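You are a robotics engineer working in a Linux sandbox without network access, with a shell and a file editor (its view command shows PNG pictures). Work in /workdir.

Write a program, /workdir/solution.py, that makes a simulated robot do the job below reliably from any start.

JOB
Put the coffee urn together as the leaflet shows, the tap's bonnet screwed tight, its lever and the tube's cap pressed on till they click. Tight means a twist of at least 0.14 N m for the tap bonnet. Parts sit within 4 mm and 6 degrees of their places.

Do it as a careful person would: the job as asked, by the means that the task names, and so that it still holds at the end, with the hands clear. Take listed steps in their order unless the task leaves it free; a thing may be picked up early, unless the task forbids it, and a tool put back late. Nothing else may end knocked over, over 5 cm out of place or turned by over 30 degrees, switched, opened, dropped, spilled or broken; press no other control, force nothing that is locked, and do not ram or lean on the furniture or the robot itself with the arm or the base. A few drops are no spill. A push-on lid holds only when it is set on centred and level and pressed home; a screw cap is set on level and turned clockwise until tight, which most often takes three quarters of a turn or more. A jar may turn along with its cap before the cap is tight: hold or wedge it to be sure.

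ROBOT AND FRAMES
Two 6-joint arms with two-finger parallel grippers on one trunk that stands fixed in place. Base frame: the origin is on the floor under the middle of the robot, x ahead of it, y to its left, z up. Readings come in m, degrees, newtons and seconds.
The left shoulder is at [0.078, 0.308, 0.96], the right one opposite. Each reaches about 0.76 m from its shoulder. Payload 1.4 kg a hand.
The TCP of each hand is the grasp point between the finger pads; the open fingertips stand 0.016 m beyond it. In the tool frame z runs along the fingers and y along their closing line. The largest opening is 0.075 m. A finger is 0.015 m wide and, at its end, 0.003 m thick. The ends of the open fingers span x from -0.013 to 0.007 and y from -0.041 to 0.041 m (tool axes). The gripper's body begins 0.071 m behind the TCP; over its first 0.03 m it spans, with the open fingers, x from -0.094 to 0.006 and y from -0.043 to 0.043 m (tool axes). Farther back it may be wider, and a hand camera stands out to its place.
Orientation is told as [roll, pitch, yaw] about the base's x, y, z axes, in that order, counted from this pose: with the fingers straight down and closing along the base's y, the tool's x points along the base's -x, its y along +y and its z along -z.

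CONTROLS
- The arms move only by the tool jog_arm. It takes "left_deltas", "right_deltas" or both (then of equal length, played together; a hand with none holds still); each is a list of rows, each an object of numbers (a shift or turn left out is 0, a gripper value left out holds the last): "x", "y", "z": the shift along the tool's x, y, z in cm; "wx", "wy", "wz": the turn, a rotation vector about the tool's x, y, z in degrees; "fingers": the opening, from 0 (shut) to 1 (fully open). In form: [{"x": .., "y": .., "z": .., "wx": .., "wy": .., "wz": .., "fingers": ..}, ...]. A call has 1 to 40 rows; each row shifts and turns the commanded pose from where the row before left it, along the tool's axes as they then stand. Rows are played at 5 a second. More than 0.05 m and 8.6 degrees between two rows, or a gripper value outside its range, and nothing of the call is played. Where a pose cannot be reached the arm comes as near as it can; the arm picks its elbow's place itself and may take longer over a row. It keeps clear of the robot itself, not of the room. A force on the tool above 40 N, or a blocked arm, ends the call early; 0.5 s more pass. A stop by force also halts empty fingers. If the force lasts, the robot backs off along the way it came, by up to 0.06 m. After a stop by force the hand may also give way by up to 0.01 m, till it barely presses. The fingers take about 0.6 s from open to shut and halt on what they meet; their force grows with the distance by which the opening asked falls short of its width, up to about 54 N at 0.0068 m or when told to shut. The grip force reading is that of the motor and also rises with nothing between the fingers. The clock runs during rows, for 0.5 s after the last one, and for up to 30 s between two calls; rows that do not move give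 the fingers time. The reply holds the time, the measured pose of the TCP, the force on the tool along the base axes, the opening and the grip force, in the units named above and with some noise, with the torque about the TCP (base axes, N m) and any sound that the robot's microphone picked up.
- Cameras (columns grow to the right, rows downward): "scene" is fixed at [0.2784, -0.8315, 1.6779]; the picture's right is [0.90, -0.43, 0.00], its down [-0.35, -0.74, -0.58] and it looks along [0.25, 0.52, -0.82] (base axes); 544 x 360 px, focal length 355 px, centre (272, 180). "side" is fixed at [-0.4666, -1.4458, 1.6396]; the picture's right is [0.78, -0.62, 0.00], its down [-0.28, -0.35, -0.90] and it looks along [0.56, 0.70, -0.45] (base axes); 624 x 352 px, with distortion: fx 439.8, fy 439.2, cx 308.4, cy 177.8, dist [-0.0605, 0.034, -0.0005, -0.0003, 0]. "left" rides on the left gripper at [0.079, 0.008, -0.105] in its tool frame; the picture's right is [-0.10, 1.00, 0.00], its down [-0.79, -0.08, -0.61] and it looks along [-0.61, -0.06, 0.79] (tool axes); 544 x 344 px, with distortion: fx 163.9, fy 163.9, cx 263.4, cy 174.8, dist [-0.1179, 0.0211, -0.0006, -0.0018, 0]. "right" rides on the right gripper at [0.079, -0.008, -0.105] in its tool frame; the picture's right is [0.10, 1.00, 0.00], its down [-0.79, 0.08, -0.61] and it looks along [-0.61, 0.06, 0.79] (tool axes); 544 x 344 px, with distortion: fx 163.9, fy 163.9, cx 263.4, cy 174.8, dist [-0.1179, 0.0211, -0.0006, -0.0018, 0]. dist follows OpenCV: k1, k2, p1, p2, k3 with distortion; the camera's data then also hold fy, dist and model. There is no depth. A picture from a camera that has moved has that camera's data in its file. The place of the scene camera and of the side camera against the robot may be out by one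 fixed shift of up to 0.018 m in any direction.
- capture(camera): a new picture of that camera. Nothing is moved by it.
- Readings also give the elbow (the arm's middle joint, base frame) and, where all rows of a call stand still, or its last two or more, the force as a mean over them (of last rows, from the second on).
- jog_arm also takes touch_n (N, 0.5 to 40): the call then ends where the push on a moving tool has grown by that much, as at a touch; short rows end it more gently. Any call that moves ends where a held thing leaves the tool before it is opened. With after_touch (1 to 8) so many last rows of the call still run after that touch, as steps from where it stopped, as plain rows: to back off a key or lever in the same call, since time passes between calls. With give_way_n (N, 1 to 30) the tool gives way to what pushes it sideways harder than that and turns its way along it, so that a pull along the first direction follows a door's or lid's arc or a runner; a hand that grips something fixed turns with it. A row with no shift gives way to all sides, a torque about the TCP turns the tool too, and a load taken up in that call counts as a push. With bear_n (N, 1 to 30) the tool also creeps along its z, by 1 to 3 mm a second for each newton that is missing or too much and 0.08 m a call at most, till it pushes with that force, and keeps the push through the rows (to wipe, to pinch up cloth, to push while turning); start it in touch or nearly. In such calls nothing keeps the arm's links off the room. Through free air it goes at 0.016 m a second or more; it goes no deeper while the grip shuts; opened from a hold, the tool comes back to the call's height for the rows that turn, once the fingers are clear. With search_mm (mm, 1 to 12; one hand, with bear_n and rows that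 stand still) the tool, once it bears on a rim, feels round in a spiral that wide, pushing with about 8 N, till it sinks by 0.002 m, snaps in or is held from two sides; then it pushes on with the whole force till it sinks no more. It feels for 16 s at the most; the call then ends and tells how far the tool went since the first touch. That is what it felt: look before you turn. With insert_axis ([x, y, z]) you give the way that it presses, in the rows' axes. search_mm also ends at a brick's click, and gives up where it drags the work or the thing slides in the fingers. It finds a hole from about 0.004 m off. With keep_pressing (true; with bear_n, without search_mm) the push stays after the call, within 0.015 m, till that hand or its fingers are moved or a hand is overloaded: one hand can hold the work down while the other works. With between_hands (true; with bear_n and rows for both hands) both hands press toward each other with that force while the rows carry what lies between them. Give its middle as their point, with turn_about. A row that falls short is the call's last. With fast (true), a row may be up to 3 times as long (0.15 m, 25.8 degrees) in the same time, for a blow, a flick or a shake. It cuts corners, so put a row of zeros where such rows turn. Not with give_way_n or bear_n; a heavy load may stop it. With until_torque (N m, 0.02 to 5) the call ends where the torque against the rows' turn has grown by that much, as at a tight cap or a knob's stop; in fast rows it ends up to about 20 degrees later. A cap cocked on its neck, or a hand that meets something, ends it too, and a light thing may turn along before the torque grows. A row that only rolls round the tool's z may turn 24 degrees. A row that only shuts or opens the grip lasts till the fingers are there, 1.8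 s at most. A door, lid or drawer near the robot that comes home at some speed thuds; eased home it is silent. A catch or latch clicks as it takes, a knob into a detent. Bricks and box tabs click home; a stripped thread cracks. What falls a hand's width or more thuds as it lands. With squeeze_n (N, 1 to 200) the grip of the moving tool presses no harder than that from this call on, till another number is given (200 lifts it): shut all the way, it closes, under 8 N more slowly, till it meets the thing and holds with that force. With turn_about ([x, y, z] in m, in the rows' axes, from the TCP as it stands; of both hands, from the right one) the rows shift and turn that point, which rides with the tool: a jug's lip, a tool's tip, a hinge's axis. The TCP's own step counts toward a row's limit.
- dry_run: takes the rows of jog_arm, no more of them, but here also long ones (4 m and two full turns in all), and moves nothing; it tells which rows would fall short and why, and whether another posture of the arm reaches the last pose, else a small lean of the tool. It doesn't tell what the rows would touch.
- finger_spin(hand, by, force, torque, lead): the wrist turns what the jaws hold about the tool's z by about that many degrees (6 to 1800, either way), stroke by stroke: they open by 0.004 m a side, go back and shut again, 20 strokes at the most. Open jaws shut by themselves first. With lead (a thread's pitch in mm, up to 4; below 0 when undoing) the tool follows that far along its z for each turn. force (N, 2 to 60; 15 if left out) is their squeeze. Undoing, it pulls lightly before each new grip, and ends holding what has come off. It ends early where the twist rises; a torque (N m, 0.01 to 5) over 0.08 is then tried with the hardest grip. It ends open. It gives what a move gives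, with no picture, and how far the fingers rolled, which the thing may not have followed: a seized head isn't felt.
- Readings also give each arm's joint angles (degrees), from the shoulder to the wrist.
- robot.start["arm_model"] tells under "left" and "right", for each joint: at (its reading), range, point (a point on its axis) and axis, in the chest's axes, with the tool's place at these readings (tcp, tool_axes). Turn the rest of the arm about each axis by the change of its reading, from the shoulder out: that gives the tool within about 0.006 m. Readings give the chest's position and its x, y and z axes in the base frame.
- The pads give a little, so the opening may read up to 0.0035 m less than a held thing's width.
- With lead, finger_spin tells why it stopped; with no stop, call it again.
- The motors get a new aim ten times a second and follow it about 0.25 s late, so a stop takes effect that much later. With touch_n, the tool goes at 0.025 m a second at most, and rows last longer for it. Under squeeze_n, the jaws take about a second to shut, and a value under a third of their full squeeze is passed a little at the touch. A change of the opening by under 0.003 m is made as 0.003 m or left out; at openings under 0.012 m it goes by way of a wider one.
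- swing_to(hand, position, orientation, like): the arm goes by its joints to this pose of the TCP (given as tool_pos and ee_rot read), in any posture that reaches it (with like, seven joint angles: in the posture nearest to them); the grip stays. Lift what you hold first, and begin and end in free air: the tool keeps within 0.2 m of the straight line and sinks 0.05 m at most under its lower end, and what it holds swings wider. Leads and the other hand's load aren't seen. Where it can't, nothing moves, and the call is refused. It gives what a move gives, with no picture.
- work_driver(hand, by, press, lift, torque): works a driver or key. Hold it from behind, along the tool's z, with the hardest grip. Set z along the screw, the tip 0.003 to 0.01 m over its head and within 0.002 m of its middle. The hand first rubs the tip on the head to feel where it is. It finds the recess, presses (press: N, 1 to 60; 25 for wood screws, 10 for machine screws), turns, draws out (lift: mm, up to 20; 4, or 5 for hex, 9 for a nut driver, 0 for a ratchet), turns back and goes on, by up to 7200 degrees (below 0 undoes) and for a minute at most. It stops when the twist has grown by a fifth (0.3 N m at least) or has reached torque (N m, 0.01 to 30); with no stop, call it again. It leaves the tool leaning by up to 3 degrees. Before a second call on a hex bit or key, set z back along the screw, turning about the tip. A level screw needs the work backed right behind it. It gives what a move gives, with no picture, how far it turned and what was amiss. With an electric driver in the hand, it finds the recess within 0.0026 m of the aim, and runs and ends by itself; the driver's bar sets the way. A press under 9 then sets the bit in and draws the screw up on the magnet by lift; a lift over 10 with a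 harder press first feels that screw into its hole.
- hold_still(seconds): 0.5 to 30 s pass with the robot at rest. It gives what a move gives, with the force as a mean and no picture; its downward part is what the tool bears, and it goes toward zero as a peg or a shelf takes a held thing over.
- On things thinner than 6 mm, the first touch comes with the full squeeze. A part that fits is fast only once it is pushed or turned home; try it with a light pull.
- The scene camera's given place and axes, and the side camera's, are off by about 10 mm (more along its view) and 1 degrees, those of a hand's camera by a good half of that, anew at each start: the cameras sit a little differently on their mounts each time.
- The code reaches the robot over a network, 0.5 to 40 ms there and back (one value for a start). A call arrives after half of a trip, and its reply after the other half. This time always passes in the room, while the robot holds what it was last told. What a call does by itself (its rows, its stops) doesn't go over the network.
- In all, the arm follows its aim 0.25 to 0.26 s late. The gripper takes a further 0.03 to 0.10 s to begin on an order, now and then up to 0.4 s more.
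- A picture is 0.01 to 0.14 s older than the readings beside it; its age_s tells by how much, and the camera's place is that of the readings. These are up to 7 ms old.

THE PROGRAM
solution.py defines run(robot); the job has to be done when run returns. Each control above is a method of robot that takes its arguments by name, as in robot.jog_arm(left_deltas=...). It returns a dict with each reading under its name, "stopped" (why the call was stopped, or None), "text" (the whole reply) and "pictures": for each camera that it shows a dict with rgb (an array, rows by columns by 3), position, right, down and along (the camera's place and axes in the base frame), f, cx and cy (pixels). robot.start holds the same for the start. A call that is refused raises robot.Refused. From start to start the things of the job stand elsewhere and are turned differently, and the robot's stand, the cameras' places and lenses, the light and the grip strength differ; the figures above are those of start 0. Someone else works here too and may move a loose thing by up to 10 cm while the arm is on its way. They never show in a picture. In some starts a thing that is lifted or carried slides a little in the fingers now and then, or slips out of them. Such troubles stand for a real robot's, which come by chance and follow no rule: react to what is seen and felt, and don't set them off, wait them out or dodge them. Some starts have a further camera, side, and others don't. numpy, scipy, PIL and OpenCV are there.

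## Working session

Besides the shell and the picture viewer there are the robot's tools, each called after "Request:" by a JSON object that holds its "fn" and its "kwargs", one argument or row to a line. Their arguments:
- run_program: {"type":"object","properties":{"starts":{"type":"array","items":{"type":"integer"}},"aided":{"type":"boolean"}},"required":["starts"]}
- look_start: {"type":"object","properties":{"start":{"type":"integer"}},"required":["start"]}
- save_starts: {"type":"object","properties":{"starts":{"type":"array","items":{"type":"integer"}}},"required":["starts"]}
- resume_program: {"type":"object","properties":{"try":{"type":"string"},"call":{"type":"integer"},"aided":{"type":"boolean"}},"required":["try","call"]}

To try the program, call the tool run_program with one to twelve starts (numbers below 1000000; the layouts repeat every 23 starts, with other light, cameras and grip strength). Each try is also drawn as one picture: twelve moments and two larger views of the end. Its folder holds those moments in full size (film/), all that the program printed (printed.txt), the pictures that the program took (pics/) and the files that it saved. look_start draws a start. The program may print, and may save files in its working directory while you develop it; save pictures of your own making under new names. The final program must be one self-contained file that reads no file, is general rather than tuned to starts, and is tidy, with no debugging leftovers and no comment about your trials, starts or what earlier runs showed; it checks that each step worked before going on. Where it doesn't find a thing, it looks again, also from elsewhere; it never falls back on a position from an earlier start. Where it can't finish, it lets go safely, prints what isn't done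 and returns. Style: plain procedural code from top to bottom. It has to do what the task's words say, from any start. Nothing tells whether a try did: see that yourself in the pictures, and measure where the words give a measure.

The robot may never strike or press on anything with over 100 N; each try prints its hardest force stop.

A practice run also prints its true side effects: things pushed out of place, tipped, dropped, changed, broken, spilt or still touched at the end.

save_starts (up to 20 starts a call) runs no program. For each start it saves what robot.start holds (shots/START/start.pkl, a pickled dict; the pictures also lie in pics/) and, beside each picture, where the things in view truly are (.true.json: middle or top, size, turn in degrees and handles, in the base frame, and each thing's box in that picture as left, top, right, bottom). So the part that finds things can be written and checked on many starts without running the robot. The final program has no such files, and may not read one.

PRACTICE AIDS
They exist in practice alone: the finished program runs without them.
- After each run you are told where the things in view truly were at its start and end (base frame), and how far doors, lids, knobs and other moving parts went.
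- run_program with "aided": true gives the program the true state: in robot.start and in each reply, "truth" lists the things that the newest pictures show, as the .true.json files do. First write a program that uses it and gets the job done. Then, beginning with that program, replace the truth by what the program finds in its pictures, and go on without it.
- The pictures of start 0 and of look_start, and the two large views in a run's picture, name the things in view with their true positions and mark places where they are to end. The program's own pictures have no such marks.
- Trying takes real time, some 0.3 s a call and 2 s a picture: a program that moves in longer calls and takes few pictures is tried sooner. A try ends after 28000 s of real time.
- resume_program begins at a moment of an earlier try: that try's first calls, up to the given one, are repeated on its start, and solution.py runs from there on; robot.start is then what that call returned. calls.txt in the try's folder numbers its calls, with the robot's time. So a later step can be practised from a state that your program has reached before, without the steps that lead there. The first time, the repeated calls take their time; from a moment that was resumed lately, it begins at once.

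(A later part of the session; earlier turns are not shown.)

```bash
cd /workdir && cat src/f_survey.py
```

```text
# ---------------------------------------------------------------- looking round

def station(hand, outward):
    """Joint angles high above all things, from which the hand's camera looks down over the table."""
    tool = shift(*shoulder(hand)) @ turn("z", SIDE[hand] * outward) @ shift(0.29, 0, 0.15) @ pointing(0, 24)
    return joints_for(hand, tool)


def park(hand, outward):
    """Go to this station, or to the nearest one that has room for the hand's load."""
    q = station(hand, outward + np.array([0, 15, -15, 30, -30, 45, -45, 60, 75]))
    travel(hand, q[np.argmax(np.minimum(clearance(hand, q, room(arm=OTHER[hand]), tool_balls(hand)), 0.03))])


def look_round(outward_angles):
    """Pictures from both hands, each at these stations."""
    pictures = []
    for hand in SIDE:
        if hand not in HELD:
            set_fingers(hand, 0.014)
        park(hand, outward_angles[-1])
    for hand in SIDE:
        for outward in outward_angles:
            park(hand, outward)
            pictures.append(photograph(hand))
    return pictures


def viewpoints(hand, point, distance):
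    """Joint angles, clear of everything, from which the hand's camera sees the point from this far; and the camera's places."""
    tools = pointing(np.arange(0.0, 360, 15), np.arange(-10.0, 61, 10)[:, None]).reshape(-1, 4, 4)
    camera = POSE[f"{hand} camera"]
    tools[:, :3, 3] = point - carry(tools @ camera, distance * unit(np.array([[0, -0.45, 1]])))[:, 0]
    q, eyes, solids = aim(hand, tools), (tools @ camera)[:, :3, 3], room(arm=OTHER[hand])
    usable = (slack(q) > 3) & (eyes[:, 2] > point[2] + 0.2 * distance) & ~hidden(solids, point + 0.02 * UP, eyes)
    usable[usable] = clearance(hand, q[usable], solids, tool_balls(hand)) > 0.03
    return q[usable], eyes[usable]


def look_about(point):
    """Pictures of a place from near by, from several sides."""
    pictures, taken = [], np.array([[0.0, 0.0, 9.0]])
    for hand in [hand for hand in SIDE if hand not in HELD]:
        park(OTHER[hand], 45)
        q, eyes = viewpoints(hand, point, 0.3)
        for _ in range(min(2, len(q))):
            k = np.argmax(np.minimum(length(eyes[:, None] - taken).min(1), 0.2) + 0.5 * eyes[:, 2] - length(q - angles(hand)) / 2000)
            travel(hand, q[k], 0.03)
            pictures.append(photograph(hand))
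            taken = np.r_[taken, eyes[k:k + 1]]
    return pictures


def placed(solids, pose):
    return [dict(solid, at=pose @ solid["at"]) for solid in solids]


def nearest_first(pictures, name):
    def distance(picture):
        recall(picture)
        return length(relative(picture["camera"], name)[0][:3, 3])
    return sorted(pictures, key=distance)


def choose(name, candidates, covariance, pictures, solids):
    """The candidate pose that fits best in the pictures nearest to it, if it fits well."""
    merits, before = [], (POSE.get(name), ON.get(name), NOW["doubt"].copy())
    for pose in candidates:
        believe(name, pose, covariance)
        shares = []
        for picture in nearest_first(pictures, name):
            recall(picture)
            found = trial(picture, name, solids) if len(shares) < 4 else None
            shares += [found["share"]] if found else []
        merits.append((sum(shares) + 0.3) / (len(shares) + 0.6))
    POSE[name], ON[name], NOW["doubt"] = before
    if POSE[name] is None:
        del POSE[name], ON[name]
    return candidates[int(np.argmax(merits))] if max(merits, default=0) > 0.68 - 0.02 * NOW["setbacks"] else None


def confirm(name, pictures, solids=None):
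    for picture in nearest_first(pictures, name):
        recall(picture)
        observe(picture, name, solids)


def urn_yaw(pictures):
    """By how much the urn has to be turned for its tap and handles to agree best with the pictures."""
    yaws, merit = np.arange(0.0, 360, 3), np.zeros(120)
    samples = edge_samples(SHAPES[URN][len(URN_BODY):], 0.007)
    for picture in pictures:
        recall(picture)
        poses = relative(picture["camera"], URN)[0] @ turn("z", yaws)
        scores, shows, _ = edge_scores(picture, samples, poses, 2)
        for k in np.flatnonzero(shows.any(1)):
            merit[k] += ((scores[k] - 0.15) * shows[k] * unhidden(picture, URN, samples, poses[k])).sum()
    return yaws[merit.argmax()]


def loaded_board():
    return SHAPES[BOARD] + [solid for name, pose in ON_BOARD.items() if ON.get(name, BOARD) == BOARD for solid in placed(SHAPES[name], pose)]


# How a thing is sought: the grid's step, how far two pictures may differ about its place (m), and the turns to try.
SEARCH = {URN: (0.012, 0.036, [0.0]), SPREADER: (0.008, 0.016, [0.0]), LID: (0.008, 0.016, [0.0]), BASKET: (0.006, 0.012, [0.0]),
          LEAFLET: (0.025, 0.0, np.arange(-150.0, 20, 7)), BOARD: (0.014, 0.014, np.arange(0.0, 360, 10)), STEM: (0.006, 0.006, [0.0]),
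          CAP: (0.005, 0.005, [0.0]), BONNET: (0.005, 0.005, [0.0])}


def find(name, pictures):
    step, blur, yaws = SEARCH[name]
    solids = {URN: URN_BODY, BOARD: loaded_board()}.get(name, SHAPES[name])
    candidates = seek(name, pictures, URN_BODY[2:] if name == URN else solids, step, yaws, blur)
    if name in POSE:
        candidates.append(upright(pose_of(name)))
    covariance = doubt(1000 * (blur + step / 2), 0.3, 0.1, (yaws[1] - yaws[0]) * 0.6 if len(yaws) > 1 else 0)
    pose = choose(name, candidates, covariance, pictures, solids)
    if pose is not None:
        believe(name, pose, covariance)
        confirm(name, pictures, solids)
        if name == URN:
            believe(URN, POSE[URN] @ turn("z", urn_yaw(pictures)), doubt(5, 0.3, 0.1, 4))
            confirm(URN, pictures)
        if name == BOARD:
            for part in [part for part in ON_BOARD if part not in ON]:
                believe(part, ON_BOARD[part], doubt(0.7, 0.3, 0.5, 2 * (part == LEVER)), BOARD)
        ASTRAY.discard(name)
    take_readings(NOW["reading"])


# How a part may come to rest: the lean of its axis, and its turn about that axis.
ASKEW = [(lean, 0) for lean in range(2, 29, 2)]
RESTS = {PLUNGER: [(90, 0), (99, 0)], SPRING: [(90, 0)], BONNET: [(90, 0)], LEVER: [(98, 0), (90, 90)], GLASS: [(90, 0)], CAP: [(90, 0)],
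         STEM: [(97, 0)] * len(ASKEW) + ASKEW, BASKET: ASKEW, SPREADER: ASKEW, LID: ASKEW}


def over(name, points):
    """Which of the points lie over the body of the urn or of the board."""
    x, y, _ = np.abs(carry(inverse(pose_of(name)), points)).T
    half_x, half_y, _, radius, _ = SHAPES[name][0]["size"]
    return (x < half_x) & (y < half_y) & (np.hypot(x, y) < radius)


def rest(name, lean, spin):
    """The pose of a part that rests so on the spot below its middle."""
    pose = turn("y", lean) @ turn("z", spin) @ shift(z=-HEIGHT[name] / 2)
    return shift(z=-carry(pose, SKINS[name])[:, 2].min()) @ pose


def believe_resting(name, pose):
    believe(name, pose, doubt(4, 0.3, 0.1, 4 * (lies(pose) or name == LEVER), pose))


def resting(name, place, spread, count):
    """Random poses in which a part may have come to rest round this place: on the table, the board or the urn."""
    rests = [rest(name, *way) for way in [(0, 0)] * (len(RESTS[name]) // 4 + 1) + RESTS[name]]
    spots = standing(*place[:2], RANDOM.uniform(0, 360, count)) @ standing(RANDOM.exponential(spread, count), 0, RANDOM.uniform(0, 360, count), 0)
    if sure(BOARD):
        spots[:, 2, 3] += over(BOARD, spots[:, :3, 3]) * 0.022
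    if sure(URN) and name in INNER:
        spots[:, 2, 3] += over(URN, spots[:, :3, 3]) * (SEATS[name][0][2, 3] + RANDOM.uniform(-15, SEATS[name][1] + 20, count) / 1000)
    return spots @ RANDOM.choice(rests, count)


def likeliest(name, pictures, poses, step):
    """The few unlike ones among these poses, within reach, that agree best with the pictures."""
    poses = poses[np.min([length(poses[:, :2, 3] - shoulder(hand)[:2]) for hand in SIDE], 0) < 0.85]
    total, ends = 0, carry(poses, np.outer([0, max(HEIGHT[name], 0.06)], UP))
    for picture in pictures:
        recall(picture)
        total = total + likeness(unexplained(picture, (URN,) + INNER if name in INNER else (BOARD,)), SHAPES[name], poses, step)
    merit, best = total[0] / (total[1] + 1.5), []
    for _ in range(6):
        best.append(poses[merit.argmax()])
        merit[length(ends - ends[merit.argmax()]).max(1) < 5 * step] = -1
    return best


def settle(name, pose, pictures):
    """Believe a part to rest about at this pose and fit it to the nearest pictures. Gives the share of its edges that then agree."""
    level = pose[2, 3] < TABLE + 0.05 and (lies(pose) or pose[2, 2] > 0.9999)
    believe_resting(name, pose) if level else believe(name, pose, doubt(3, 3, 3, 0))
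    used, shares = [], []
    for picture in nearest_first(pictures, name):
        recall(picture)
        used += [picture] if len(used) < 5 and observe(picture, name) >= 0 else []
    for picture in used:
        recall(picture)
        shares += [found["share"] for found in [trial(picture, name)] if found]
    return (sum(shares) + 0.1) / (len(shares) + 0.4) + 0.03 * level


def recover(name, pictures):
    """Seek a part that was lost, however it may lie now: first far round its last place, then from close by."""
    last = [pose_of(name)] + [pose_of(URN) @ SEATS[name][0] @ shift(z=(name in FASTENED) * SEATS[name][2] / 1000)] * int(off_seat(name)[0] < 20)
    best, middle = last[0], np.array([[0, 0, HEIGHT[name] / 2]])
    for spread, count, step in ((0.1, 120000, 0.006), (0.008, 20000, 0.003)):
        place = carry(best, middle)
        pictures += look_about(np.r_[place[0, :2], TABLE + 0.02 + 0.24 * over(URN, place)])
        candidates = last + [best] + likeliest(name, pictures[-11:], resting(name, place[0], spread, count), step)
        before, merits = (dict(POSE), dict(ON), dict(BENT), dict(NOW)), []
        for pose in candidates:
            NOW["doubt"] = NOW["doubt"].copy()
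            merits.append(settle(name, pose, pictures))
            for store, kept in zip((POSE, ON, BENT, NOW), before):
                store.update(kept)
        best = candidates[int(np.argmax(merits))]
        take_readings(NOW["reading"])
    if max(merits) > 0.68 - 0.02 * NOW["setbacks"]:
        settle(name, best, pictures)
        ASTRAY.discard(name)
        take_readings(NOW["reading"])


def search(pictures=(), doubted=()):
    """Find what is astray, the large things first: they also show how the cameras truly look. Look again from elsewhere
    if need be. A thing that is only doubted stays where it was unless it is found at another place."""
    pictures = list(pictures)
    ASTRAY.update(doubted)
    for stations in ([-40, 0, 45], [-20, 20, 70], [-50, -10, 35]):
        if ASTRAY:
            pictures += look_round(stations) + [photograph("scene")]
            lost = [name for name in GRIPS if name in ASTRAY and name in POSE and name not in doubted]
            for name in [name for name in SEARCH if name in ASTRAY and name not in lost]:
                find(name, pictures)
            ASTRAY.difference_update(doubted)
            for name in lost:
                recover(name, pictures)
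    ASTRAY.discard(LEAFLET)


def survey():
    pictures = [prepare(hand, NOW["robot"].start["pictures"][hand]) for hand in SIDE]
    for picture, hand in zip(pictures, SIDE):
        observe(picture, hand)
        mask_the_hand(picture)
    ASTRAY.update(SEARCH)
    search(pictures)


def note_the_table():
    """The table is known to be there between the things that stand on it."""
    points = np.concatenate([carry(pose, SKINS[name]) for name, pose in placed_things().items()])
    NOW["table"] = ConvexHull(points[points[:, 2] < TABLE + 0.03, :2]).equations


def on_table(points):
    """How far within the table's known part the points lie."""
    return -(points[..., :2] @ NOW["table"][:, :2].T + NOW["table"][:, 2]).max(-1)


def slipping(name, down, across, degrees):
    """The covariance of a thing that may slide (mm) and swivel between the pads."""
    gravity = np.r_[pose_of(ON[name])[2, :3] * [1, 0, 1], 0, 0, 0] * down / 1000
    to_thing = adjoint(inverse(POSE[name]) @ shift(z=GRIPS[name][2] / 1000))
    return to_thing @ (np.diag([across / 1000, 0, across / 1000, 0, np.radians(degrees), 0]) ** 2 + np.outer(gravity, gravity)) @ to_thing.T


def watch_load(picture, name):
    """Follow a thing between the pads. It may have slid down, and perhaps swivelled, which only the long things show well."""
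    add_doubt(name, doubt(0.1, 0.1, 0.1, 0) + slipping(name, 0.2, 0.1, 0.4))
    below = {LEVER: -1, BONNET: 0.4, CAP: 0.4, BASKET: 0.6, SPREADER: 0.6, LID: 0.6}.get(name, 0.85)
    moves = [(slipping(name, 5, 0.3, 0.7), 0.85), (slipping(name, 5, 0.5, 4), below), (slipping(name, 5, 2, 12), below)]
    return np.nan if name == SPRING else observe(picture, name, IN_HAND.get(name), moves)


def look(hand, *first):
    """Take a picture with the hand's camera and correct the filter by all that it shows, these things first.
    Gives for each thing the share of its edges that agree."""
    picture, shares = photograph(hand), {}
    in_sight = [name for name in SHAPES if sure(name) and name != LEAFLET and (ON[name] != URN or name in (BONNET, LEVER, GLASS, CAP))]
    for name in dict.fromkeys(list(first) + in_sight):
        solids = UP_CLOSE.get(name) if length(relative(hand, name)[0][:3, 3]) < 0.2 else None
        moves = [(doubt(3, 0, 0, 2) if name == URN else doubt(8, 0, 0, 0, POSE[name]), 0.85)] * (name in first and ON[name] is None)
        shares[name] = watch_load(picture, name) if ON[name] == hand else observe(picture, name, solids, moves)
    return shares


def lose(name):
    ASTRAY.add(name)
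    raise Trouble(f"the {name} is not where it was")


def expect(hand, name):
    """Less is asked of the urn: it mirrors what is round it."""
    if not look(hand, name)[name] >= (0.75 * SEEN if name == URN else SEEN):
        lose(name)


def sight(hand, name, point, toward, enough):
    """Make sure of a thing by a look or two at this point of it, on the way toward these joint angles. False if it is not there."""
    (q, eyes), shares = viewpoints(hand, point, 0.28), []
    while len(q) and len(shares) < 2 and not any(share >= enough for share in shares):
        k = np.argmin(length(q - toward))
        travel(hand, q[k])
        shares.append(look(hand, name)[name])
        q, eyes = (v[length(eyes - eyes[k]) > 0.1] for v in (q, eyes))
    return not (shares and all(share < enough for share in shares))


def take_stock():
    """Go up and look over the table; seek anew what is not where it was."""
    for hand in SIDE:
        park(hand, 0)
    left, right = look("left"), look("right")
    doubted = {name for name in left if ON[name] is None and POSE[name][2, 3] < TABLE + 0.005 and np.fmax(left[name], right[name]) < SEEN}
    search(doubted=doubted | {ON[name] for name in ASTRAY if ON.get(name) == BOARD})
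    if not sure(URN):
        raise Trouble("the urn is not found")
    if "table" not in NOW:
        note_the_table()
```

```bash
cd /workdir && cat src/e_motion.py src/j_main.py
```

```text
# ---------------------------------------------------------------- keeping clear

def solids_of(poses, more=()):
    """The solids of these things, as the inverses of their poses and their sizes."""
    solids = [(pose @ s["at"], s["size"]) for name, pose in poses.items() for s in SHAPES[name]]
    solids += [(s["at"], s["size"]) for s in more]
    return inverse(np.array([s[0] for s in solids])), np.array([s[1] for s in solids])


def distances(solids, points, most=0.1):
    """From each point to the nearest solid; negative inside."""
    back, size = solids
    flat = points.reshape(-1, 3)
    low, high = flat.min(0), flat.max(0)
    centres = -np.einsum("sji,sj->si", back[:, :3, :3], back[:, :3, 3])
    near = length(centres - np.clip(centres, low, high)) < length(size[:, :3]) + most
    back, size = back[near].astype(np.float32), size[near].astype(np.float32)[..., None]
    x, y, z = (np.abs(back[:, k, :3] @ flat.T.astype(np.float32) + back[:, k, 3:]) for k in range(3))
    r = np.sqrt(x * x + y * y)
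    side = np.maximum(np.maximum(x - size[:, 0], y - size[:, 1]), np.maximum(r - size[:, 3], size[:, 4] - r))
    z -= size[:, 2]
    gap = np.sqrt(np.maximum(side, 0) ** 2 + np.maximum(z, 0) ** 2) + np.minimum(np.maximum(side, z), 0)
    return gap.min(0, initial=most).reshape(points.shape[:-1])


def skin(solid):
    """Points all over a solid."""
    hx, hy, hz, radius, _ = solid["size"]
    around = np.linspace(0, 2 * np.pi, max(6, int(min(radius, 0.1) * 360)), endpoint=False)
    ring = [(radius * np.cos(a), radius * np.sin(a)) for a in around] if radius < 1 else [(i * hx, j * hy) for i in (-1, 1) for j in (-1, 1)]
    levels = np.linspace(-hz, hz, int(hz / 0.012) + 2) if hz > 0.003 else [-hz]
    return carry(solid["at"], np.array([(x, y, z) for x, y in ring for z in levels]))


SKINS = {name: np.concatenate([skin(solid) for solid in SHAPES[name]]) for name in SHAPES}
HEIGHT = {name: SKINS[name][:, 2].max() for name in SHAPES}


def placed_things():
    return {name: pose_of(name) for name in SHAPES if name in POSE and name not in HELD.values()}


def arm_balls(hand, q, tool_balls):
    """Centres and radii of the balls of an arm, from the forearm on, at joint angles q."""
    frames = links(hand, q)[1:3] + (true_tool(hand, q),)
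    groups = ARM_BALLS[1:] + [tool_balls]
    return np.concatenate([carry(f, g[:, :3]) for f, g in zip(frames, groups)], -2), np.concatenate([g[:, 3] for g in groups])


def tool_balls(hand, width=None, load=True):
    balls = hand_balls(opening(hand) if width is None else width)
    if load and hand in HELD:
        balls = np.r_[balls, np.pad(carry(POSE[HELD[hand]], SKINS[HELD[hand]]), ((0, 0), (0, 1)))]
    return balls


def arm_solids(hand, q):
    """An arm as a few solids, for the other arm to keep clear of."""
    upper, fore, wrist, tool = links(hand, q)
    return [tube(50, -50, 310, at=upper), tube(45, 0, 285, at=fore @ shift(z=0.06) @ turn("y", 90)), block(65, 38, -38, 80, at=wrist @ shift(0.03)),
            block(52, 60, -170, -45, at=tool @ shift(-0.044)), block(20, 50, -45, 16, at=tool @ shift(-0.012)), block(50, 25, -135, -85, at=tool @ shift(0.055))]


def room(changes=(), arm=None):
    """All that has to be kept clear of: the things (some perhaps elsewhere, or None for away), the table, the trunk and an arm."""
    poses = {name: pose for name, pose in dict(placed_things(), **dict(changes)).items() if pose is not None}
    return solids_of(poses, SURROUNDINGS + (arm_solids(arm, angles(arm)) if arm else []))


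def clearance(hand, q, solids, balls):
    """How far the arm stays from the solids and from its own upper arm, for each set of joint angles."""
    q = np.atleast_2d(q)
    result = np.full(len(q), -1.0)
    ahead = (turn("z", SIDE[hand] * q[:, 0]) @ shift(*-shoulder(hand)) @ links(hand, q)[2])[:, 0, 3]
    usable = np.flatnonzero((slack(q) > 0) & (ahead > 0.08))
    for part in np.array_split(usable, len(usable) // 40 + 1) if len(usable) else ():
        centres, radii = arm_balls(hand, q[part], balls)
        result[part] = (distances(solids, centres) - radii).min(1)
        own = carry(inverse(links(hand, q[part])[0]), centres[:, 9:])
        own[..., 2] -= np.clip(own[..., 2], -0.05, UPPER_ARM)
        result[part] = np.minimum(result[part], (length(own) - radii[9:]).min(1) - 0.06)
    return result


def between(a, b, step=1.5):
    return np.linspace(a, b, int(np.abs(b - a).max() / step) + 2)


def route(hand, start, goal, solids, balls, margin):
    """Waypoints in joint space from start to goal that keep the margin, or None (two trees grown toward each other)."""
    at_ends = clearance(hand, np.array([start, goal]), solids, balls)

    def free_share(a, b):
        line = between(a, b)
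        need = np.minimum(margin, np.min([gap - 0.002 + 0.0006 * np.abs(line - end).max(1) for gap, end in zip(at_ends, (start, goal))], 0))
        for k in range(0, len(line), 20):
            bad = np.flatnonzero(clearance(hand, line[k:k + 20], solids, balls) < need[k:k + 20])
            if len(bad):
                return max(0, k + bad[0] - 2) / (len(line) - 1)
        return 1.0

    def grow(tree, toward):
        nearest = int(np.argmin([length(node - toward) for node, _ in tree]))
        share = free_share(tree[nearest][0], toward)
        if share > 0:
            tree.append((tree[nearest][0] + share * (toward - tree[nearest][0]), nearest))
        return share

    def branch(tree):
        nodes, k = [], len(tree) - 1
        while k is not None:
            nodes.append(tree[k][0])
            k = tree[k][1]
        return nodes

    trees = [[(start, None)], [(goal, None)]]
    if grow(trees[0], goal) == 1:
        return [goal]
    for attempt in range(600):
        mine, theirs = trees[attempt % 2], trees[1 - attempt % 2]
        near = start + RANDOM.uniform() * (goal - start) if attempt % 4 < 2 else mine[RANDOM.integers(len(mine))][0]
        sample = np.clip(near + RANDOM.normal([0, -8, -4, 0, 0, 0], [12, 16, 16, 16, 10, 14]) * (1 + attempt / 200), LOW + 3, HIGH - 3)
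        if grow(mine, sample) > 0 and grow(theirs, mine[-1][0]) == 1:
            break
    else:
        return None
    path = branch(trees[0])[::-1] + branch(trees[1])[1:]
    for _ in range(25):
        i, j = np.sort(RANDOM.uniform(0, len(path) - 1, 2))
        a, b = (path[int(k)] + k % 1 * (path[int(k) + 1] - path[int(k)]) for k in (i, j))
        if int(i) < int(j) and free_share(a, b) == 1:
            path = path[:int(i) + 1] + [a, b] + path[int(j) + 1:]
    kept = [start]
    for node, after in zip(path[1:], path[2:]):
        if free_share(kept[-1], after) < 1:
            kept.append(node)
    return kept[1:] + [goal]


# ---------------------------------------------------------------- moving

def rows_along(poses):
    steps = []
    for a, b in zip(poses, poses[1:]):
        way = apart(a, b)
        count = int(max(length(way[:3]) / 0.048, np.degrees(length(way[3:])) / 8.4)) + 1
        steps += [apart(a @ nudge(way * k / count), a @ nudge(way * (k + 1) / count)) for k in range(count)]
    return [dict(zip(("x", "y", "z", "wx", "wy", "wz"), map(float, np.r_[100 * s[:3], np.degrees(s[3:])]))) for s in steps]


def jog(hand, rows, **options):
    """Play the rows; the reply of the last call."""
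    for k in range(0, len(rows), 40):
        reply = call("jog_arm", **{f"{hand}_deltas": rows[k:k + 40]}, **options)
        if reply["stopped"]:
            break
    return reply


def follow(hand, waypoints, pace=1.0):
    """Go through waypoints in joint space, starting and ending gently."""
    q = np.concatenate([between(a, b, 0.25) for a, b in zip([angles(hand)] + waypoints, waypoints)])
    tools = links(hand, q)[3]
    moved = np.diff(tools, axis=0)
    cost = np.maximum(length(moved[:, :3, 3]) / 0.04, np.linalg.norm(moved[:, :3, :3], axis=(1, 2)) / 0.185) / pace
    cost = np.r_[0, np.cumsum(cost)]
    marks = np.r_[0, np.linspace(0.4, cost[-1] - 0.4, int(cost[-1]) + 2), cost[-1]] if cost[-1] > 1 else np.array([0, 0.5, 1]) * cost[-1]
    q = np.stack([np.interp(marks, cost, column) for column in q.T], 1)
    return jog(hand, rows_along(links(hand, q)[3]) + [{}])


def travel(hand, goal, margin=0.02):
    """Take the arm round everything to these joint angles."""
    solids, balls = room(arm=OTHER[hand]), tool_balls(hand)
    if clearance(hand, goal, solids, balls)[0] < 0:
        raise Trouble(f"the {hand} arm has no room where it is to go")
    for _ in range(3):
        if np.abs(angles(hand) - goal).max() < 1.5:
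            return
        path = route(hand, angles(hand), goal, solids, balls, margin) or route(hand, angles(hand), goal, solids, balls, margin / 2)
        if path is None:
            raise Trouble(f"the {hand} arm finds no free way")
        reply = follow(hand, path, 0.7 if hand in HELD else 1.0)
        if reply["stopped"]:
            raise Trouble(f"the {hand} arm was stopped: {reply['stopped']}")


def slide(hand, goal, step=0.02, degrees=5, rest=1, **options):
    """Take the true tool straight to a pose."""
    start, way = tool_pose(hand), apart(tool_pose(hand), goal)
    count = int(max(length(way[:3]) / step, np.degrees(length(way[3:])) / degrees)) + 1
    poses = [as_read(hand, start @ nudge(way * k / count)) for k in range(1, count + 1)]
    return jog(hand, rows_along([read_tool(hand)] + poses) + [{}] * rest, **options)


def glide(hand, goal, step=0.02):
    """Slide through what should be free air."""
    reply = slide(hand, goal, step)
    if reply["stopped"]:
        raise Trouble(f"the {hand} hand was stopped: {reply['stopped']}")


def lower(hand, goal):
    """Take the tool gently down to a pose, or as far as it goes."""
    left = np.inf
    for _ in range(4):
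        slide(hand, goal, 0.004, touch_n=6)
        before, left = left, (tool_pose(hand) - goal)[2, 3]
        if left < 0.0015 or before - left < 0.001:
            break


def pushing(hand, q, force):
    """The pose to order so that the soft arm, standing at q, pushes with this force (base axes)."""
    tips = links(hand, q + 0.01 * np.eye(7, 6))[3][:, :3] @ [0, 0, 0.01, 1]
    torques = (tips[:6] - tips[6]) @ force / np.radians(0.01)
    return links(hand, np.clip(q + np.degrees(torques / STIFFNESS), LOW, HIGH))[3]


def tow(hand, tools, lift):
    """Take the tool through these poses against a steady load, lifting with this force. Make up for how far it trails,
    and ease off at the end."""
    ordered = pushing(hand, angles(hand), lift * UP)
    if jog(hand, rows_along([read_tool(hand), ordered]) + [{}])["stopped"]:
        return
    for part in np.array_split(tools, 3) + [tools[-1:]]:
        poses = [read_tool(hand)] + [as_read(hand, tool) for tool in part]
        ordered = ordered @ inverse(poses[0]) @ poses[-1]
        if jog(hand, rows_along(poses) + [{}])["stopped"]:
            return
    jog(hand, rows_along([ordered, read_tool(hand)]) + [{}])


def set_fingers(hand, width, **options):
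    return jog(hand, [{"fingers": float(np.clip(width / OPEN, 0, 1))}], **options)


# ---------------------------------------------------------------- the job

def parts_left():
    return [name for name in SEATS if ON.get(name) != URN]


def swap_ends(name):
    """Take the part's other end for its top."""
    swap, change = shift(z=HEIGHT[name]) @ turn("x", 180), np.eye(6 * len(SLOTS))
    change[SLOT[name], SLOT[name]] = adjoint(inverse(swap))
    POSE[name], NOW["doubt"] = POSE[name] @ swap, change @ NOW["doubt"] @ change.T


def fetch(name):
    """Take a part so that it can be put in. If no hand can do both, first move the part or the urn."""
    fussy = 0
    for tries in range(9):
        if not sure(name):
            raise Trouble(f"the {name} is not found")
        pose = pose_of(name)
        if name in (SPRING, GLASS) and lies(pose) and (tries or pose[:3, 2] @ (pose[:3, 3] - shoulder(nearer_hand(name))) > 0):
            swap_ends(name)
        options = {hand: best_hold(hand, name) for hand in SIDE}
        both, taker, putter = (max(SIDE, key=lambda hand: options[hand][key]) for key in ("both", "taking", "putting"))
        if options[both]["both"] > 0.3:
            return take(both, name, options[both]["hold"])
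        if name == LID and options[taker]["taking"] < 0.5 and stroke_lid_near():
            continue
        if lies(pose) and options[putter]["putting"] > 0.5:
            if options[taker]["taking"] > 0:
                take(taker, name, options[taker]["hold"])
                set_down(taker, free_spots(name, {taker, putter}))
        elif options[putter]["putting"] < 0.5 or not set_aside(name, [putter]):
            fussy = min(fussy + 1, 3)
            bring_urn_near(parts_left(), fussy)
    raise Trouble(f"the {name} cannot be taken so that it goes in")


def put_away(hand):
    set_down(hand, free_spots(HELD[hand], [hand]))


def next_step():
    """Go on from whatever state the work is in, till the next part is in."""
    name = parts_left()[0]
    for hand in list(HELD):
        check_hold(hand)
    take_stock()
    if name not in FASTENED and sure(name) and ON[name] is None and seated(name):
        return hand_over(name, URN)
    for hand in list(HELD):
        if HELD[hand] != name or not NOW["urn is near"]:
            put_away(hand)
    if not NOW["urn is near"]:
        bring_urn_near(parts_left())
        NOW["urn is near"] = True
    if not HELD:
        fetch(name)
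    if not put_in(ON[name]):
        if name in (BONNET, CAP) and name in DROPPED:
            swap_ends(name)
        if name != GLASS:
            put_away(ON[name])
        raise Trouble(f"the {name} did not go in")


def attempt(step, *arguments):
    """False if the step ends in trouble."""
    try:
        step(*arguments)
    except (Trouble, ValueError) as trouble:
        print("Setback:", trouble)
        return False
    return True


def run(robot):
    begin(robot)
    NOW.update({"urn is near": False, "setbacks": 0})
    attempt(survey)
    while parts_left() and NOW["setbacks"] < 8:
        NOW["setbacks"] = 0 if attempt(next_step) else NOW["setbacks"] + 1
    for hand in list(HELD):
        attempt(put_away, hand)
    for hand in SIDE:
        attempt(park, hand, 45)
    print(f"Not done: the urn still lacks the {', '.join(parts_left())}." if parts_left() else "The urn is put together.")
```

```bash
cd /workdir && cat src/g_handle.py src/h_put.py
```

```text
# ---------------------------------------------------------------- taking hold

# Where the pads hold a thing: height on its axis, its width there, how far beyond the TCP (mm); and the squeeze (N).
GRIPS = {PLUNGER: (48, 9.2, 9, 40), SPRING: (11.5, 16.6, 11, 50), BONNET: (11.5, 42.5, 11, 40), LEVER: (11, 19.4, 11, 50), GLASS: (169, 12, 10, 45),
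         CAP: (16, 29.2, 8, 50), STEM: (181, 9.8, 7, 50), BASKET: (62, 18, 7, 50), SPREADER: (13.5, 31.5, 12, 40), LID: (41, 35, 9, 50)}
PITCHES, HEADINGS = np.r_[0:50:5, 50:65:2.5, 65:81:5], np.arange(0.0, 360, 10)


def grip(name, heading, pitch):
    """The tool's pose in the axes of a thing that it holds."""
    height, _, beyond, _ = GRIPS[name]
    return shift(z=height / 1000) @ pointing(heading, pitch) @ shift(0.002, 0, -beyond / 1000)


def all_holds(name):
    """By pitch and heading. A thing that lies may also be taken with the camera on its other side; the fingertips stay off the table."""
    pose = pose_of(name)
    tools = pose @ grip(name, HEADINGS[None, :], (np.r_[-PITCHES, PITCHES] if lies(pose) else PITCHES)[:, None])
    tips = carry(tools, np.array([[-0.005, 0, 0.016], [0.004, 0, 0.016]]))[..., 2].min(-1)
    return inverse(pose) @ shift(z=np.maximum(carry(pose, SKINS[name])[:, 2].min() + 0.001 - tips, 0)) @ tools


def gape(name):
    """The opening with which the fingers go round a thing."""
    return GRIPS[name][1] / 1000 + 0.016


def backed(tool, distance):
    """The tool drawn back, half along the fingers and half upward."""
    result = tool.copy()
    result[..., :3, 3] += distance * unit(UP - tool[..., :3, 2])
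    return result


def ease(hand, tools, solids, width):
    """How comfortably the arm passes through each row of tool poses: up to 2, and below 0 where it cannot."""
    q = aim(hand, tools)
    joints = slack(q).min(-1)
    merit, able = np.full(joints.shape, -1.0), joints > 3
    if able.any():
        balls = hand_balls(width)
        far = length(balls[:, :3]) > 0.045 + width / 4
        body, tips = (clearance(hand, q[able].reshape(-1, 6), solids, b).reshape(-1, q.shape[-2]).min(1) for b in (balls[far], balls[~far]))
        twist = (np.abs(q[able][:, 0, 4] - 90) + np.abs(q[able][:, 0, 5])) / 1000
        merit[able] = np.where((body > 0.004) & (tips > 0.001), np.minimum(joints[able] / 25, 1) + np.minimum(body / 0.025, 1) - twist, -1)
    return merit


def ease_of_taking(hand, name, pose, holds):
    """For a thing that stands at this pose."""
    tools = pose @ holds
    return ease(hand, np.stack([tools, shift(z=0.035) @ tools, backed(tools, 0.045)], -3), room({name: pose}), gape(name))


def varied(merit):
    """After a setback, chance has a say among the good choices."""
    return merit + (merit > 0.5) * RANDOM.uniform(0, 0.15 * NOW["setbacks"], merit.shape)


def approach(hand, name, hold, width):
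    """Go, looking twice on the way, till the open fingers stand round a thing."""
    def goal():
        return pose_of(name) @ hold

    park(OTHER[hand], 45)
    set_fingers(hand, width)
    views = aim(hand, np.array([backed(goal(), far) @ turn("y", -more) for far in (0.13, 0.1, 0.07) for more in (0, 15)] + [backed(goal(), 0.045)]))
    travel(hand, views[np.argmax(np.minimum(clearance(hand, views, room(), tool_balls(hand)), 0.02))])
    expect(hand, name)
    travel(hand, aim(hand, backed(goal(), 0.04)), 0.01)
    expect(hand, name)
    glide(hand, backed(goal(), 0.008))
    glide(hand, goal())


def seat_in_fingers(hand, name):
    """The pads have centred the thing and set it square to their closing line."""
    hand_over(name, hand)
    HELD[hand], height = name, GRIPS[name][0] / 1000
    closing = POSE[name][1, :3]
    lean = unit(np.cross(UP, closing))
    centred = POSE[name] @ shift(z=height) @ nudge(np.r_[0, 0, 0, -closing[2] * lean]) @ shift(z=-height)
    centred[1, 3] = 0
    fixed = np.array([np.r_[closing, 0, 0, 0] / 0.0002, np.r_[0, 0, 0, lean] / 0.005])
    add_doubt(name, doubt(0.5, 0.5, 1, 0) + 400 * np.linalg.pinv(fixed.T @ fixed))
    correct(hand, name, centred, fixed.T @ fixed)


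def holding(hand):
    return abs(1000 * opening(hand) - GRIPS[HELD[hand]][1] + 1) < 4


def check_hold(hand):
    """If the thing has slipped out, it is to be sought below the hand."""
    if not holding(hand):
        name = HELD[hand]
        ASTRAY.add(name)
        DROPPED.add(name)
        believe(name, upright(pose_of(name)), doubt(20, 0.3, 0.1, 0))
        let_go(hand, None)
        raise Trouble(f"the {name} has slipped out of the {hand} hand")


def take(hand, name, hold):
    approach(hand, name, hold, gape(name))
    set_fingers(hand, 0, squeeze_n=GRIPS[name][3])
    seat_in_fingers(hand, name)
    check_hold(hand)
    glide(hand, shift(z=0.035) @ tool_pose(hand), 0.012)
    check_hold(hand)
    look(hand, name)


def let_go(hand, carrier):
    name = HELD.pop(hand)
    hand_over(name, carrier)
    set_fingers(hand, gape(name))
    slide(hand, backed(tool_pose(hand), 0.045))


def upright(pose):
    return standing(pose[0, 3], pose[1, 3], bearing(pose[:, 0]))


def place_for(hand, spots):
    """The pose for the held thing on the first of these spots that suits the hold: upright, or else on its side.
    The sight tube is too slender to stand."""
    name, solids = HELD[hand], room()
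    for lean in (90, -90) if name == GLASS else (0,) if name in WIDE else (0, 90, -90):
        for drop, spot in [(drop, spot) for drop in (0, 0.008, 0.02, 0.04) for spot in spots[:40] if not drop or name in WIDE]:
            poses = spot @ turn("z", HEADINGS) @ rest(name, lean, 90 - bearing(POSE[name][1]))
            tools = shift(z=drop) @ poses @ inverse(POSE[name])
            merit = varied(ease(hand, np.stack([tools, shift(z=0.035) @ tools, backed(tools, 0.045)], -3), solids, gape(name)))
            merit[distances(solids, carry(shift(z=0.012) @ poses, SKINS[name])).min(1) < 0.01] = -1
            if merit.max() > 0.5:
                return poses[merit.argmax()], drop
    raise Trouble(f"there is no free place for the {name}")


def set_down(hand, spots):
    name, (pose, drop) = HELD[hand], place_for(hand, spots)
    travel(hand, aim(hand, shift(z=drop + 0.035) @ pose @ inverse(POSE[name])))
    check_hold(hand)
    look(hand, name)
    glide(hand, shift(z=drop + 0.008) @ pose @ inverse(POSE[name]))
    lower(hand, shift(z=drop - 0.002) @ pose @ inverse(POSE[name]))
    let_go(hand, None)
    believe_resting(name, pose)
    expect(hand, name)


def free_spots(name, hands, keep_off=()):
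    """Places on the table for a thing, the best first: far from all others and from the balls to keep off, and handy for these hands."""
    radius = length(SKINS[name][:, :2]).max()
    spots = standing(*np.mgrid[0:1:0.02, -1:1:0.02].reshape(2, -1))
    reach = np.array([length(spots[:, :2, 3] - shoulder(hand)[:2]) for hand in hands])
    usable = (on_table(spots[:, :3, 3]) > min(radius - 0.01, 0.045)) & (reach.min(0) > 0.27) & (reach.max(0) < 0.62)
    spots, reach = spots[usable], reach[:, usable]
    axis = spots[:, None, :3, 3] + UP * np.array([0.01, 0.06, 0.11])[:, None]
    others = solids_of({other: pose for other, pose in placed_things().items() if other != name})
    gap = distances(others, axis).min(1)
    for ball in keep_off:
        gap = np.minimum(gap, length(axis - ball[:3]).min(1) - ball[3])
    gap -= max(radius + 0.012, 0.04)
    order = np.argsort(np.abs(reach - 0.44).max(0) - 4 * np.minimum(gap, 0.05))
    return spots[order[gap[order] > 0]]


def set_aside(name, also_for=(), keep_off=()):
    """Move a thing to a free place, where these hands can take it too. False if there is no way."""
    for hand in sorted(SIDE, key=lambda hand: length(pose_of(name)[:3, 3] - shoulder(hand))):
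        taking = ease_of_taking(hand, name, pose_of(name), all_holds(name))
        spots = free_spots(name, {hand, *also_for}, keep_off)
        for k, spot in enumerate(spots[:12] if taking.max() > 0 else ()):
            merit = varied(np.minimum(taking, ease_of_taking(hand, name, spot, all_holds(name)).max(1, keepdims=True)) + 0.1 * taking)
            if merit.max() > 0.5:
                take(hand, name, all_holds(name).reshape(-1, 4, 4)[merit.argmax()])
                set_down(hand, spots[k:])
                return True
    return False


def nearer_hand(name):
    return min(SIDE, key=lambda hand: length(pose_of(name)[:3, 3] - shoulder(hand)))


def stroke_lid_near():
    """Stroke the lid a little toward the nearer hand: the fingertips catch at the foot of its dome. False if there is no way."""
    pose, hand = pose_of(LID), nearer_hand(LID)
    way = unit((shoulder(hand) - pose[:3, 3]) * [1, 1, 0])
    headings, pitches = np.reshape(np.meshgrid(np.arange(-30, 31, 10), PITCHES), (2, -1))
    holds = turn("z", bearing(way) - bearing(pose[:, 0])) @ shift(0.07, 0, 0.021) @ pointing(180 + headings, pitches) @ shift(-0.004, 0, -0.016)
    merit = ease_of_taking(hand, LID, pose, holds) - (pitches + np.abs(headings)) / 200
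    if merit.max() < 0 or distances(room({LID: None}), carry(shift(*(0.015 * way + 0.012 * UP)) @ pose, SKINS[LID])).min() < 0.005:
        return False
    approach(hand, LID, holds[merit.argmax()], 0.014)
    lower(hand, shift(z=-0.007) @ tool_pose(hand))
    tow(hand, shift(*np.linspace(0 * way, 0.045 * way, 9).T) @ tool_pose(hand), -13)
    believe(LID, shift(*0.008 * way) @ pose_of(LID), doubt(5, 0.3, 0.1, 0))
    glide(hand, backed(tool_pose(hand), 0.07))
    expect(hand, LID)
    return True


# ---------------------------------------------------------------- putting in

# Where a part ends, in the urn's axes; how far above that it meets its guide, and how far above it is let go or worked home (mm).
SEATS = {PLUNGER: (TAP @ shift(z=0.078), 36, 2), SPRING: (TAP @ shift(z=0.097), 35, 18), BONNET: (TAP @ shift(z=0.1025), 29.5, 5),
         LEVER: (TAP @ shift(z=0.1205), 11.5, 4), GLASS: (GAUGE @ shift(z=0.083), 164, 8), CAP: (GAUGE @ shift(z=0.238), 21, 7),
         STEM: (shift(z=0.05), 15, 2), BASKET: (shift(z=0.162), 80, 5), SPREADER: (shift(z=0.224), 16, 3), LID: (shift(z=0.251), 12, -1)}
ON_TAP = (PLUNGER, SPRING, BONNET, LEVER)
FASTENED = (BONNET, LEVER, CAP)
THREAD, TWIST = 0.002, 0.28   # the bonnet's pitch (m); twice the twist that it needs (N m), as the joints' friction blurs the reading
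# Where a part is offered, try after try: ahead of the hand and to its left (mm). A part that bears on a rim creeps ahead.
OFFERS = np.array([(-0.5, 0), (-2, 0), (1, 0), (-0.5, 1.5), (-0.5, -1.5), (-3.5, 0)])


def ease_of_putting(hand, name, holds):
    """For holds given as the tool's pose in the axes of the seat."""
    seat, mouth, free = SEATS[name]
    low, high = (pose_of(URN) @ seat @ shift(z=up / 1000) @ holds for up in (free, mouth + 20))
    return ease(hand, np.stack([low, high, backed(low, 0.045)], -3), room({name: None}), GRIPS[name][1] / 1000 + 0.012)


def ease_by_spin(hand):
    """For the part in the hand, turned on its seat by each of the HEADINGS."""
    name = HELD[hand]
    merit = ease_of_putting(hand, name, turn("z", HEADINGS) @ inverse(POSE[name]))
    return np.where((name != LEVER) | (HEADINGS % 180 == 0), merit, -1)


def best_hold(hand, name):
    """The hold with which the hand best takes the part and, if it can, puts it in; how well it can do both, and each alone."""
    holds = all_holds(name)
    taking, putting = ease_of_taking(hand, name, pose_of(name), holds), ease_of_putting(hand, name, holds)
    if name == BONNET:
        putting = np.minimum(putting, (putting > 1).sum(1, keepdims=True) / 8)
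    putting = np.maximum(putting, np.roll(putting, len(HEADINGS) // 2, 1)) if name == LEVER else putting.max(1, keepdims=True)
    merit = varied(np.minimum(taking, putting) + 0.1 * (taking + putting) - 0.005 * np.abs(np.degrees(np.arcsin(-holds[..., 2, 0])) - 30))
    hold = holds.reshape(-1, 4, 4)[(merit if merit.max() > 0.3 else varied(taking)).argmax()]
    return dict(hold=hold, both=merit.max(), taking=taking.max(), putting=putting.max())


def over_seat(name, spin, up):
    """The tool's pose that holds the part so many mm over its seat."""
    return pose_of(URN) @ SEATS[name][0] @ turn("z", spin) @ shift(z=up / 1000) @ inverse(POSE[name])


def off_seat(name):
    """How far the part's axis passes beside the mouth of its guide, how far the part is above its seat (mm), and its tilt (degrees)."""
    seat, mouth, _ = SEATS[name]
    axis, foot = (inverse(seat) @ relative(URN, name)[0])[:3, 2:].T * [[1], [1000]]
    return length(foot[:2] + (mouth - foot[2]) * axis[:2]), foot[2], np.degrees(np.arccos(min(axis[2], 1)))


def seated(name):
    beside, above, tilt = off_seat(name)
    return beside < 4 and abs(above) < 3.5 and tilt < 2.5


def press_home(hand, clicks):
    """Press down harder and harder, taking out any push to the side, till there is one more click; then ease off."""
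    start, ordered, idle, push = angles(hand), read_tool(hand), reading(hand, "ft_force"), -8 * UP
    for _ in range(9):
        target = pushing(hand, start, push)
        stopped, ordered = jog(hand, rows_along([ordered, target]) + [{}] * 2)["stopped"], target
        felt = reading(hand, "ft_force") - idle
        if stopped or NOW["clicks"] > clicks or felt[2] > 28:
            break
        push = push + [0.7 * felt[0], 0.7 * felt[1], -5]
    if not stopped:
        jog(hand, rows_along([ordered, read_tool(hand)]) + [{}])
    return NOW["clicks"] > clicks


def orbit(hand, name, degrees, drop=0.0, **options):
    """Swing the hand round the thing's upright axis; gives the degrees that it went, and why it stopped."""
    start, count = tool_pose(hand), int(abs(degrees) / 8) + 1
    axis = shift(*pose_of(name)[:3, 3])
    poses = [as_read(hand, axis @ turn("z", degrees * k / count) @ shift(z=-drop * k / count) @ inverse(axis) @ start) for k in range(1, count + 1)]
    reply = jog(hand, rows_along([read_tool(hand)] + poses) + [{}], **options)
    return wrap(bearing((tool_pose(hand) @ inverse(start))[:, 0]) - degrees / 2) + degrees / 2, reply["stopped"]


def screw_tight(hand, spin):
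    """Turn the bonnet clockwise, stroke by stroke, till the twist stops the hand twice running.
    If that comes too soon, the bonnet sits cocked and is turned off again."""
    free = ease_by_spin(hand)
    free = np.roll(free, -int(spin / 10)) > 0.6 * free.max()
    first, last = 10 * (np.argmin(free[:10].tolist() + [False]) - 1), -10 * np.argmin(free[:-10:-1].tolist() + [False])
    at, total, stops, undoing = 0.0, 0.0, 0, False
    while first != last and -60 < total < 1800 and stops < 5:
        went, stopped = orbit(hand, BONNET, last - at, THREAD * (at - last) / 360, until_torque=2 * TWIST if undoing else TWIST)
        at, total = at + went, total - went
        stops = (stops + 1 if abs(went) < 30 else 1) if stopped else 0
        if stops == 2 and not undoing:
            if total > 800:
                return True
            first, last, undoing = last, first, True
        set_fingers(hand, gape(BONNET))
        at += orbit(hand, BONNET, first - at)[0]
        slide(hand, over_seat(BONNET, spin + at, max(0, 5.7 - 1000 * THREAD * total / 360)))
        set_fingers(hand, 0, squeeze_n=30)
    return False


def watch(hand):
    """Look at the part in the hand and at the urn. A wide part hides the urn from that hand, so the other one looks too."""
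    name = HELD[hand]
    shares = look(hand, name, URN)
    if name in WIDE:
        shares[URN] = np.fmax(shares[URN], look(OTHER[hand], URN, name)[URN])
    return shares


def offer(hand, spin, aside, level):
    """Line the part up, so many mm over its seat, and lower it. True if it has gone into its guide."""
    name, shares = HELD[hand], []
    free = SEATS[name][2]
    aside = shift(*carry(turn("z", bearing(tool_pose(hand)[:, 1]) - 90), np.r_[aside, 0][None] / 1000)[0])
    for up in (12, 7, 4):
        check_hold(hand)
        shares.append(watch(hand))
        if ease_by_spin(hand)[HEADINGS == spin] < 0:
            return False
        glide(hand, aside @ over_seat(name, spin, level + up))
    if all(share[URN] < ABSENT for share in shares):
        lose(URN)
    if shares[-1][name] < ABSENT:
        return False
    glide(hand, aside @ over_seat(name, spin, level + 2.5))
    glide(hand, aside @ over_seat(name, spin, max(free, level - 7)), 0.003)
    for up in [*np.arange(level - 45, free + 15, -45), free]:
        lower(hand, aside @ over_seat(name, spin, up))
        check_hold(hand)
        absent = watch(hand)[name] < ABSENT
        beside, above, tilt = off_seat(name)
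        if absent or beside > 4 or tilt > 6 or above > up + 4:
            return False
    return True


def leave_on_seat(hand, spin):
    """Let go of the part. If it is loose and shows from outside, see that it stays."""
    name = HELD[hand]
    let_go(hand, URN)
    believe(name, SEATS[name][0] @ turn("z", spin), doubt(2, 2, 2, 0) if name == LID else doubt(0.7, 0.7, 0.7, 2 * (name == LEVER)), URN)
    gone = look(hand, URN, name)[name] < ABSENT and name in (PLUNGER, GLASS, LID)
    gone = gone and not sight(hand, name, (pose_of(name) @ shift(z=GRIPS[name][0] / 1000))[:3, 3], angles(hand), ABSENT)
    if name == LID:
        look(OTHER[hand], URN, LID)
    if gone or name == LID and not seated(LID):
        hand_over(name, None)
        lose(name)


def put_in(hand):
    """Fit the part in the hand to the urn. False if it does not go in as it is held."""
    name, merit = HELD[hand], varied(ease_by_spin(hand))
    spin, (seat, mouth, _) = HEADINGS[merit.argmax()], SEATS[name]
    if merit.max() < 0:
        return False
    park(OTHER[hand], 45)
    point, level = np.r_[(pose_of(URN) @ seat)[:2, 3], TABLE + (0.14 if name in ON_TAP else 0.26)], mouth
    if name not in WIDE and not sight(hand, URN, point, aim(hand, over_seat(name, spin, level + 20)), SEEN):
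        lose(URN)
    travel(hand, aim(hand, over_seat(name, spin, level + 20)))
    if name in WIDE and not sight(OTHER[hand], URN, point, angles(OTHER[hand]), SEEN):
        lose(URN)
    for aside in OFFERS * (2 if name == LID else 1):
        clicks = NOW["clicks"]
        done = offer(hand, spin, aside, level) or name in (LEVER, CAP) and NOW["clicks"] > clicks
        if done and name in FASTENED:
            done = screw_tight(hand, spin) if name == BONNET else press_home(hand, clicks)
            add_doubt(URN, doubt(2, 0, 0, 2))
        if done:
            leave_on_seat(hand, spin)
            return True
        add_doubt(URN, doubt(1, 0, 0, 1))
        beside, above, _ = off_seat(name)
        level = mouth - 30 if above < mouth - 40 and beside < 6 else mouth
        glide(hand, shift(z=(level + 20 - above) / 1000) @ tool_pose(hand), 0.006)
    glide(hand, shift(z=(mouth - level) / 1000) @ tool_pose(hand), 0.006)
    return False
```

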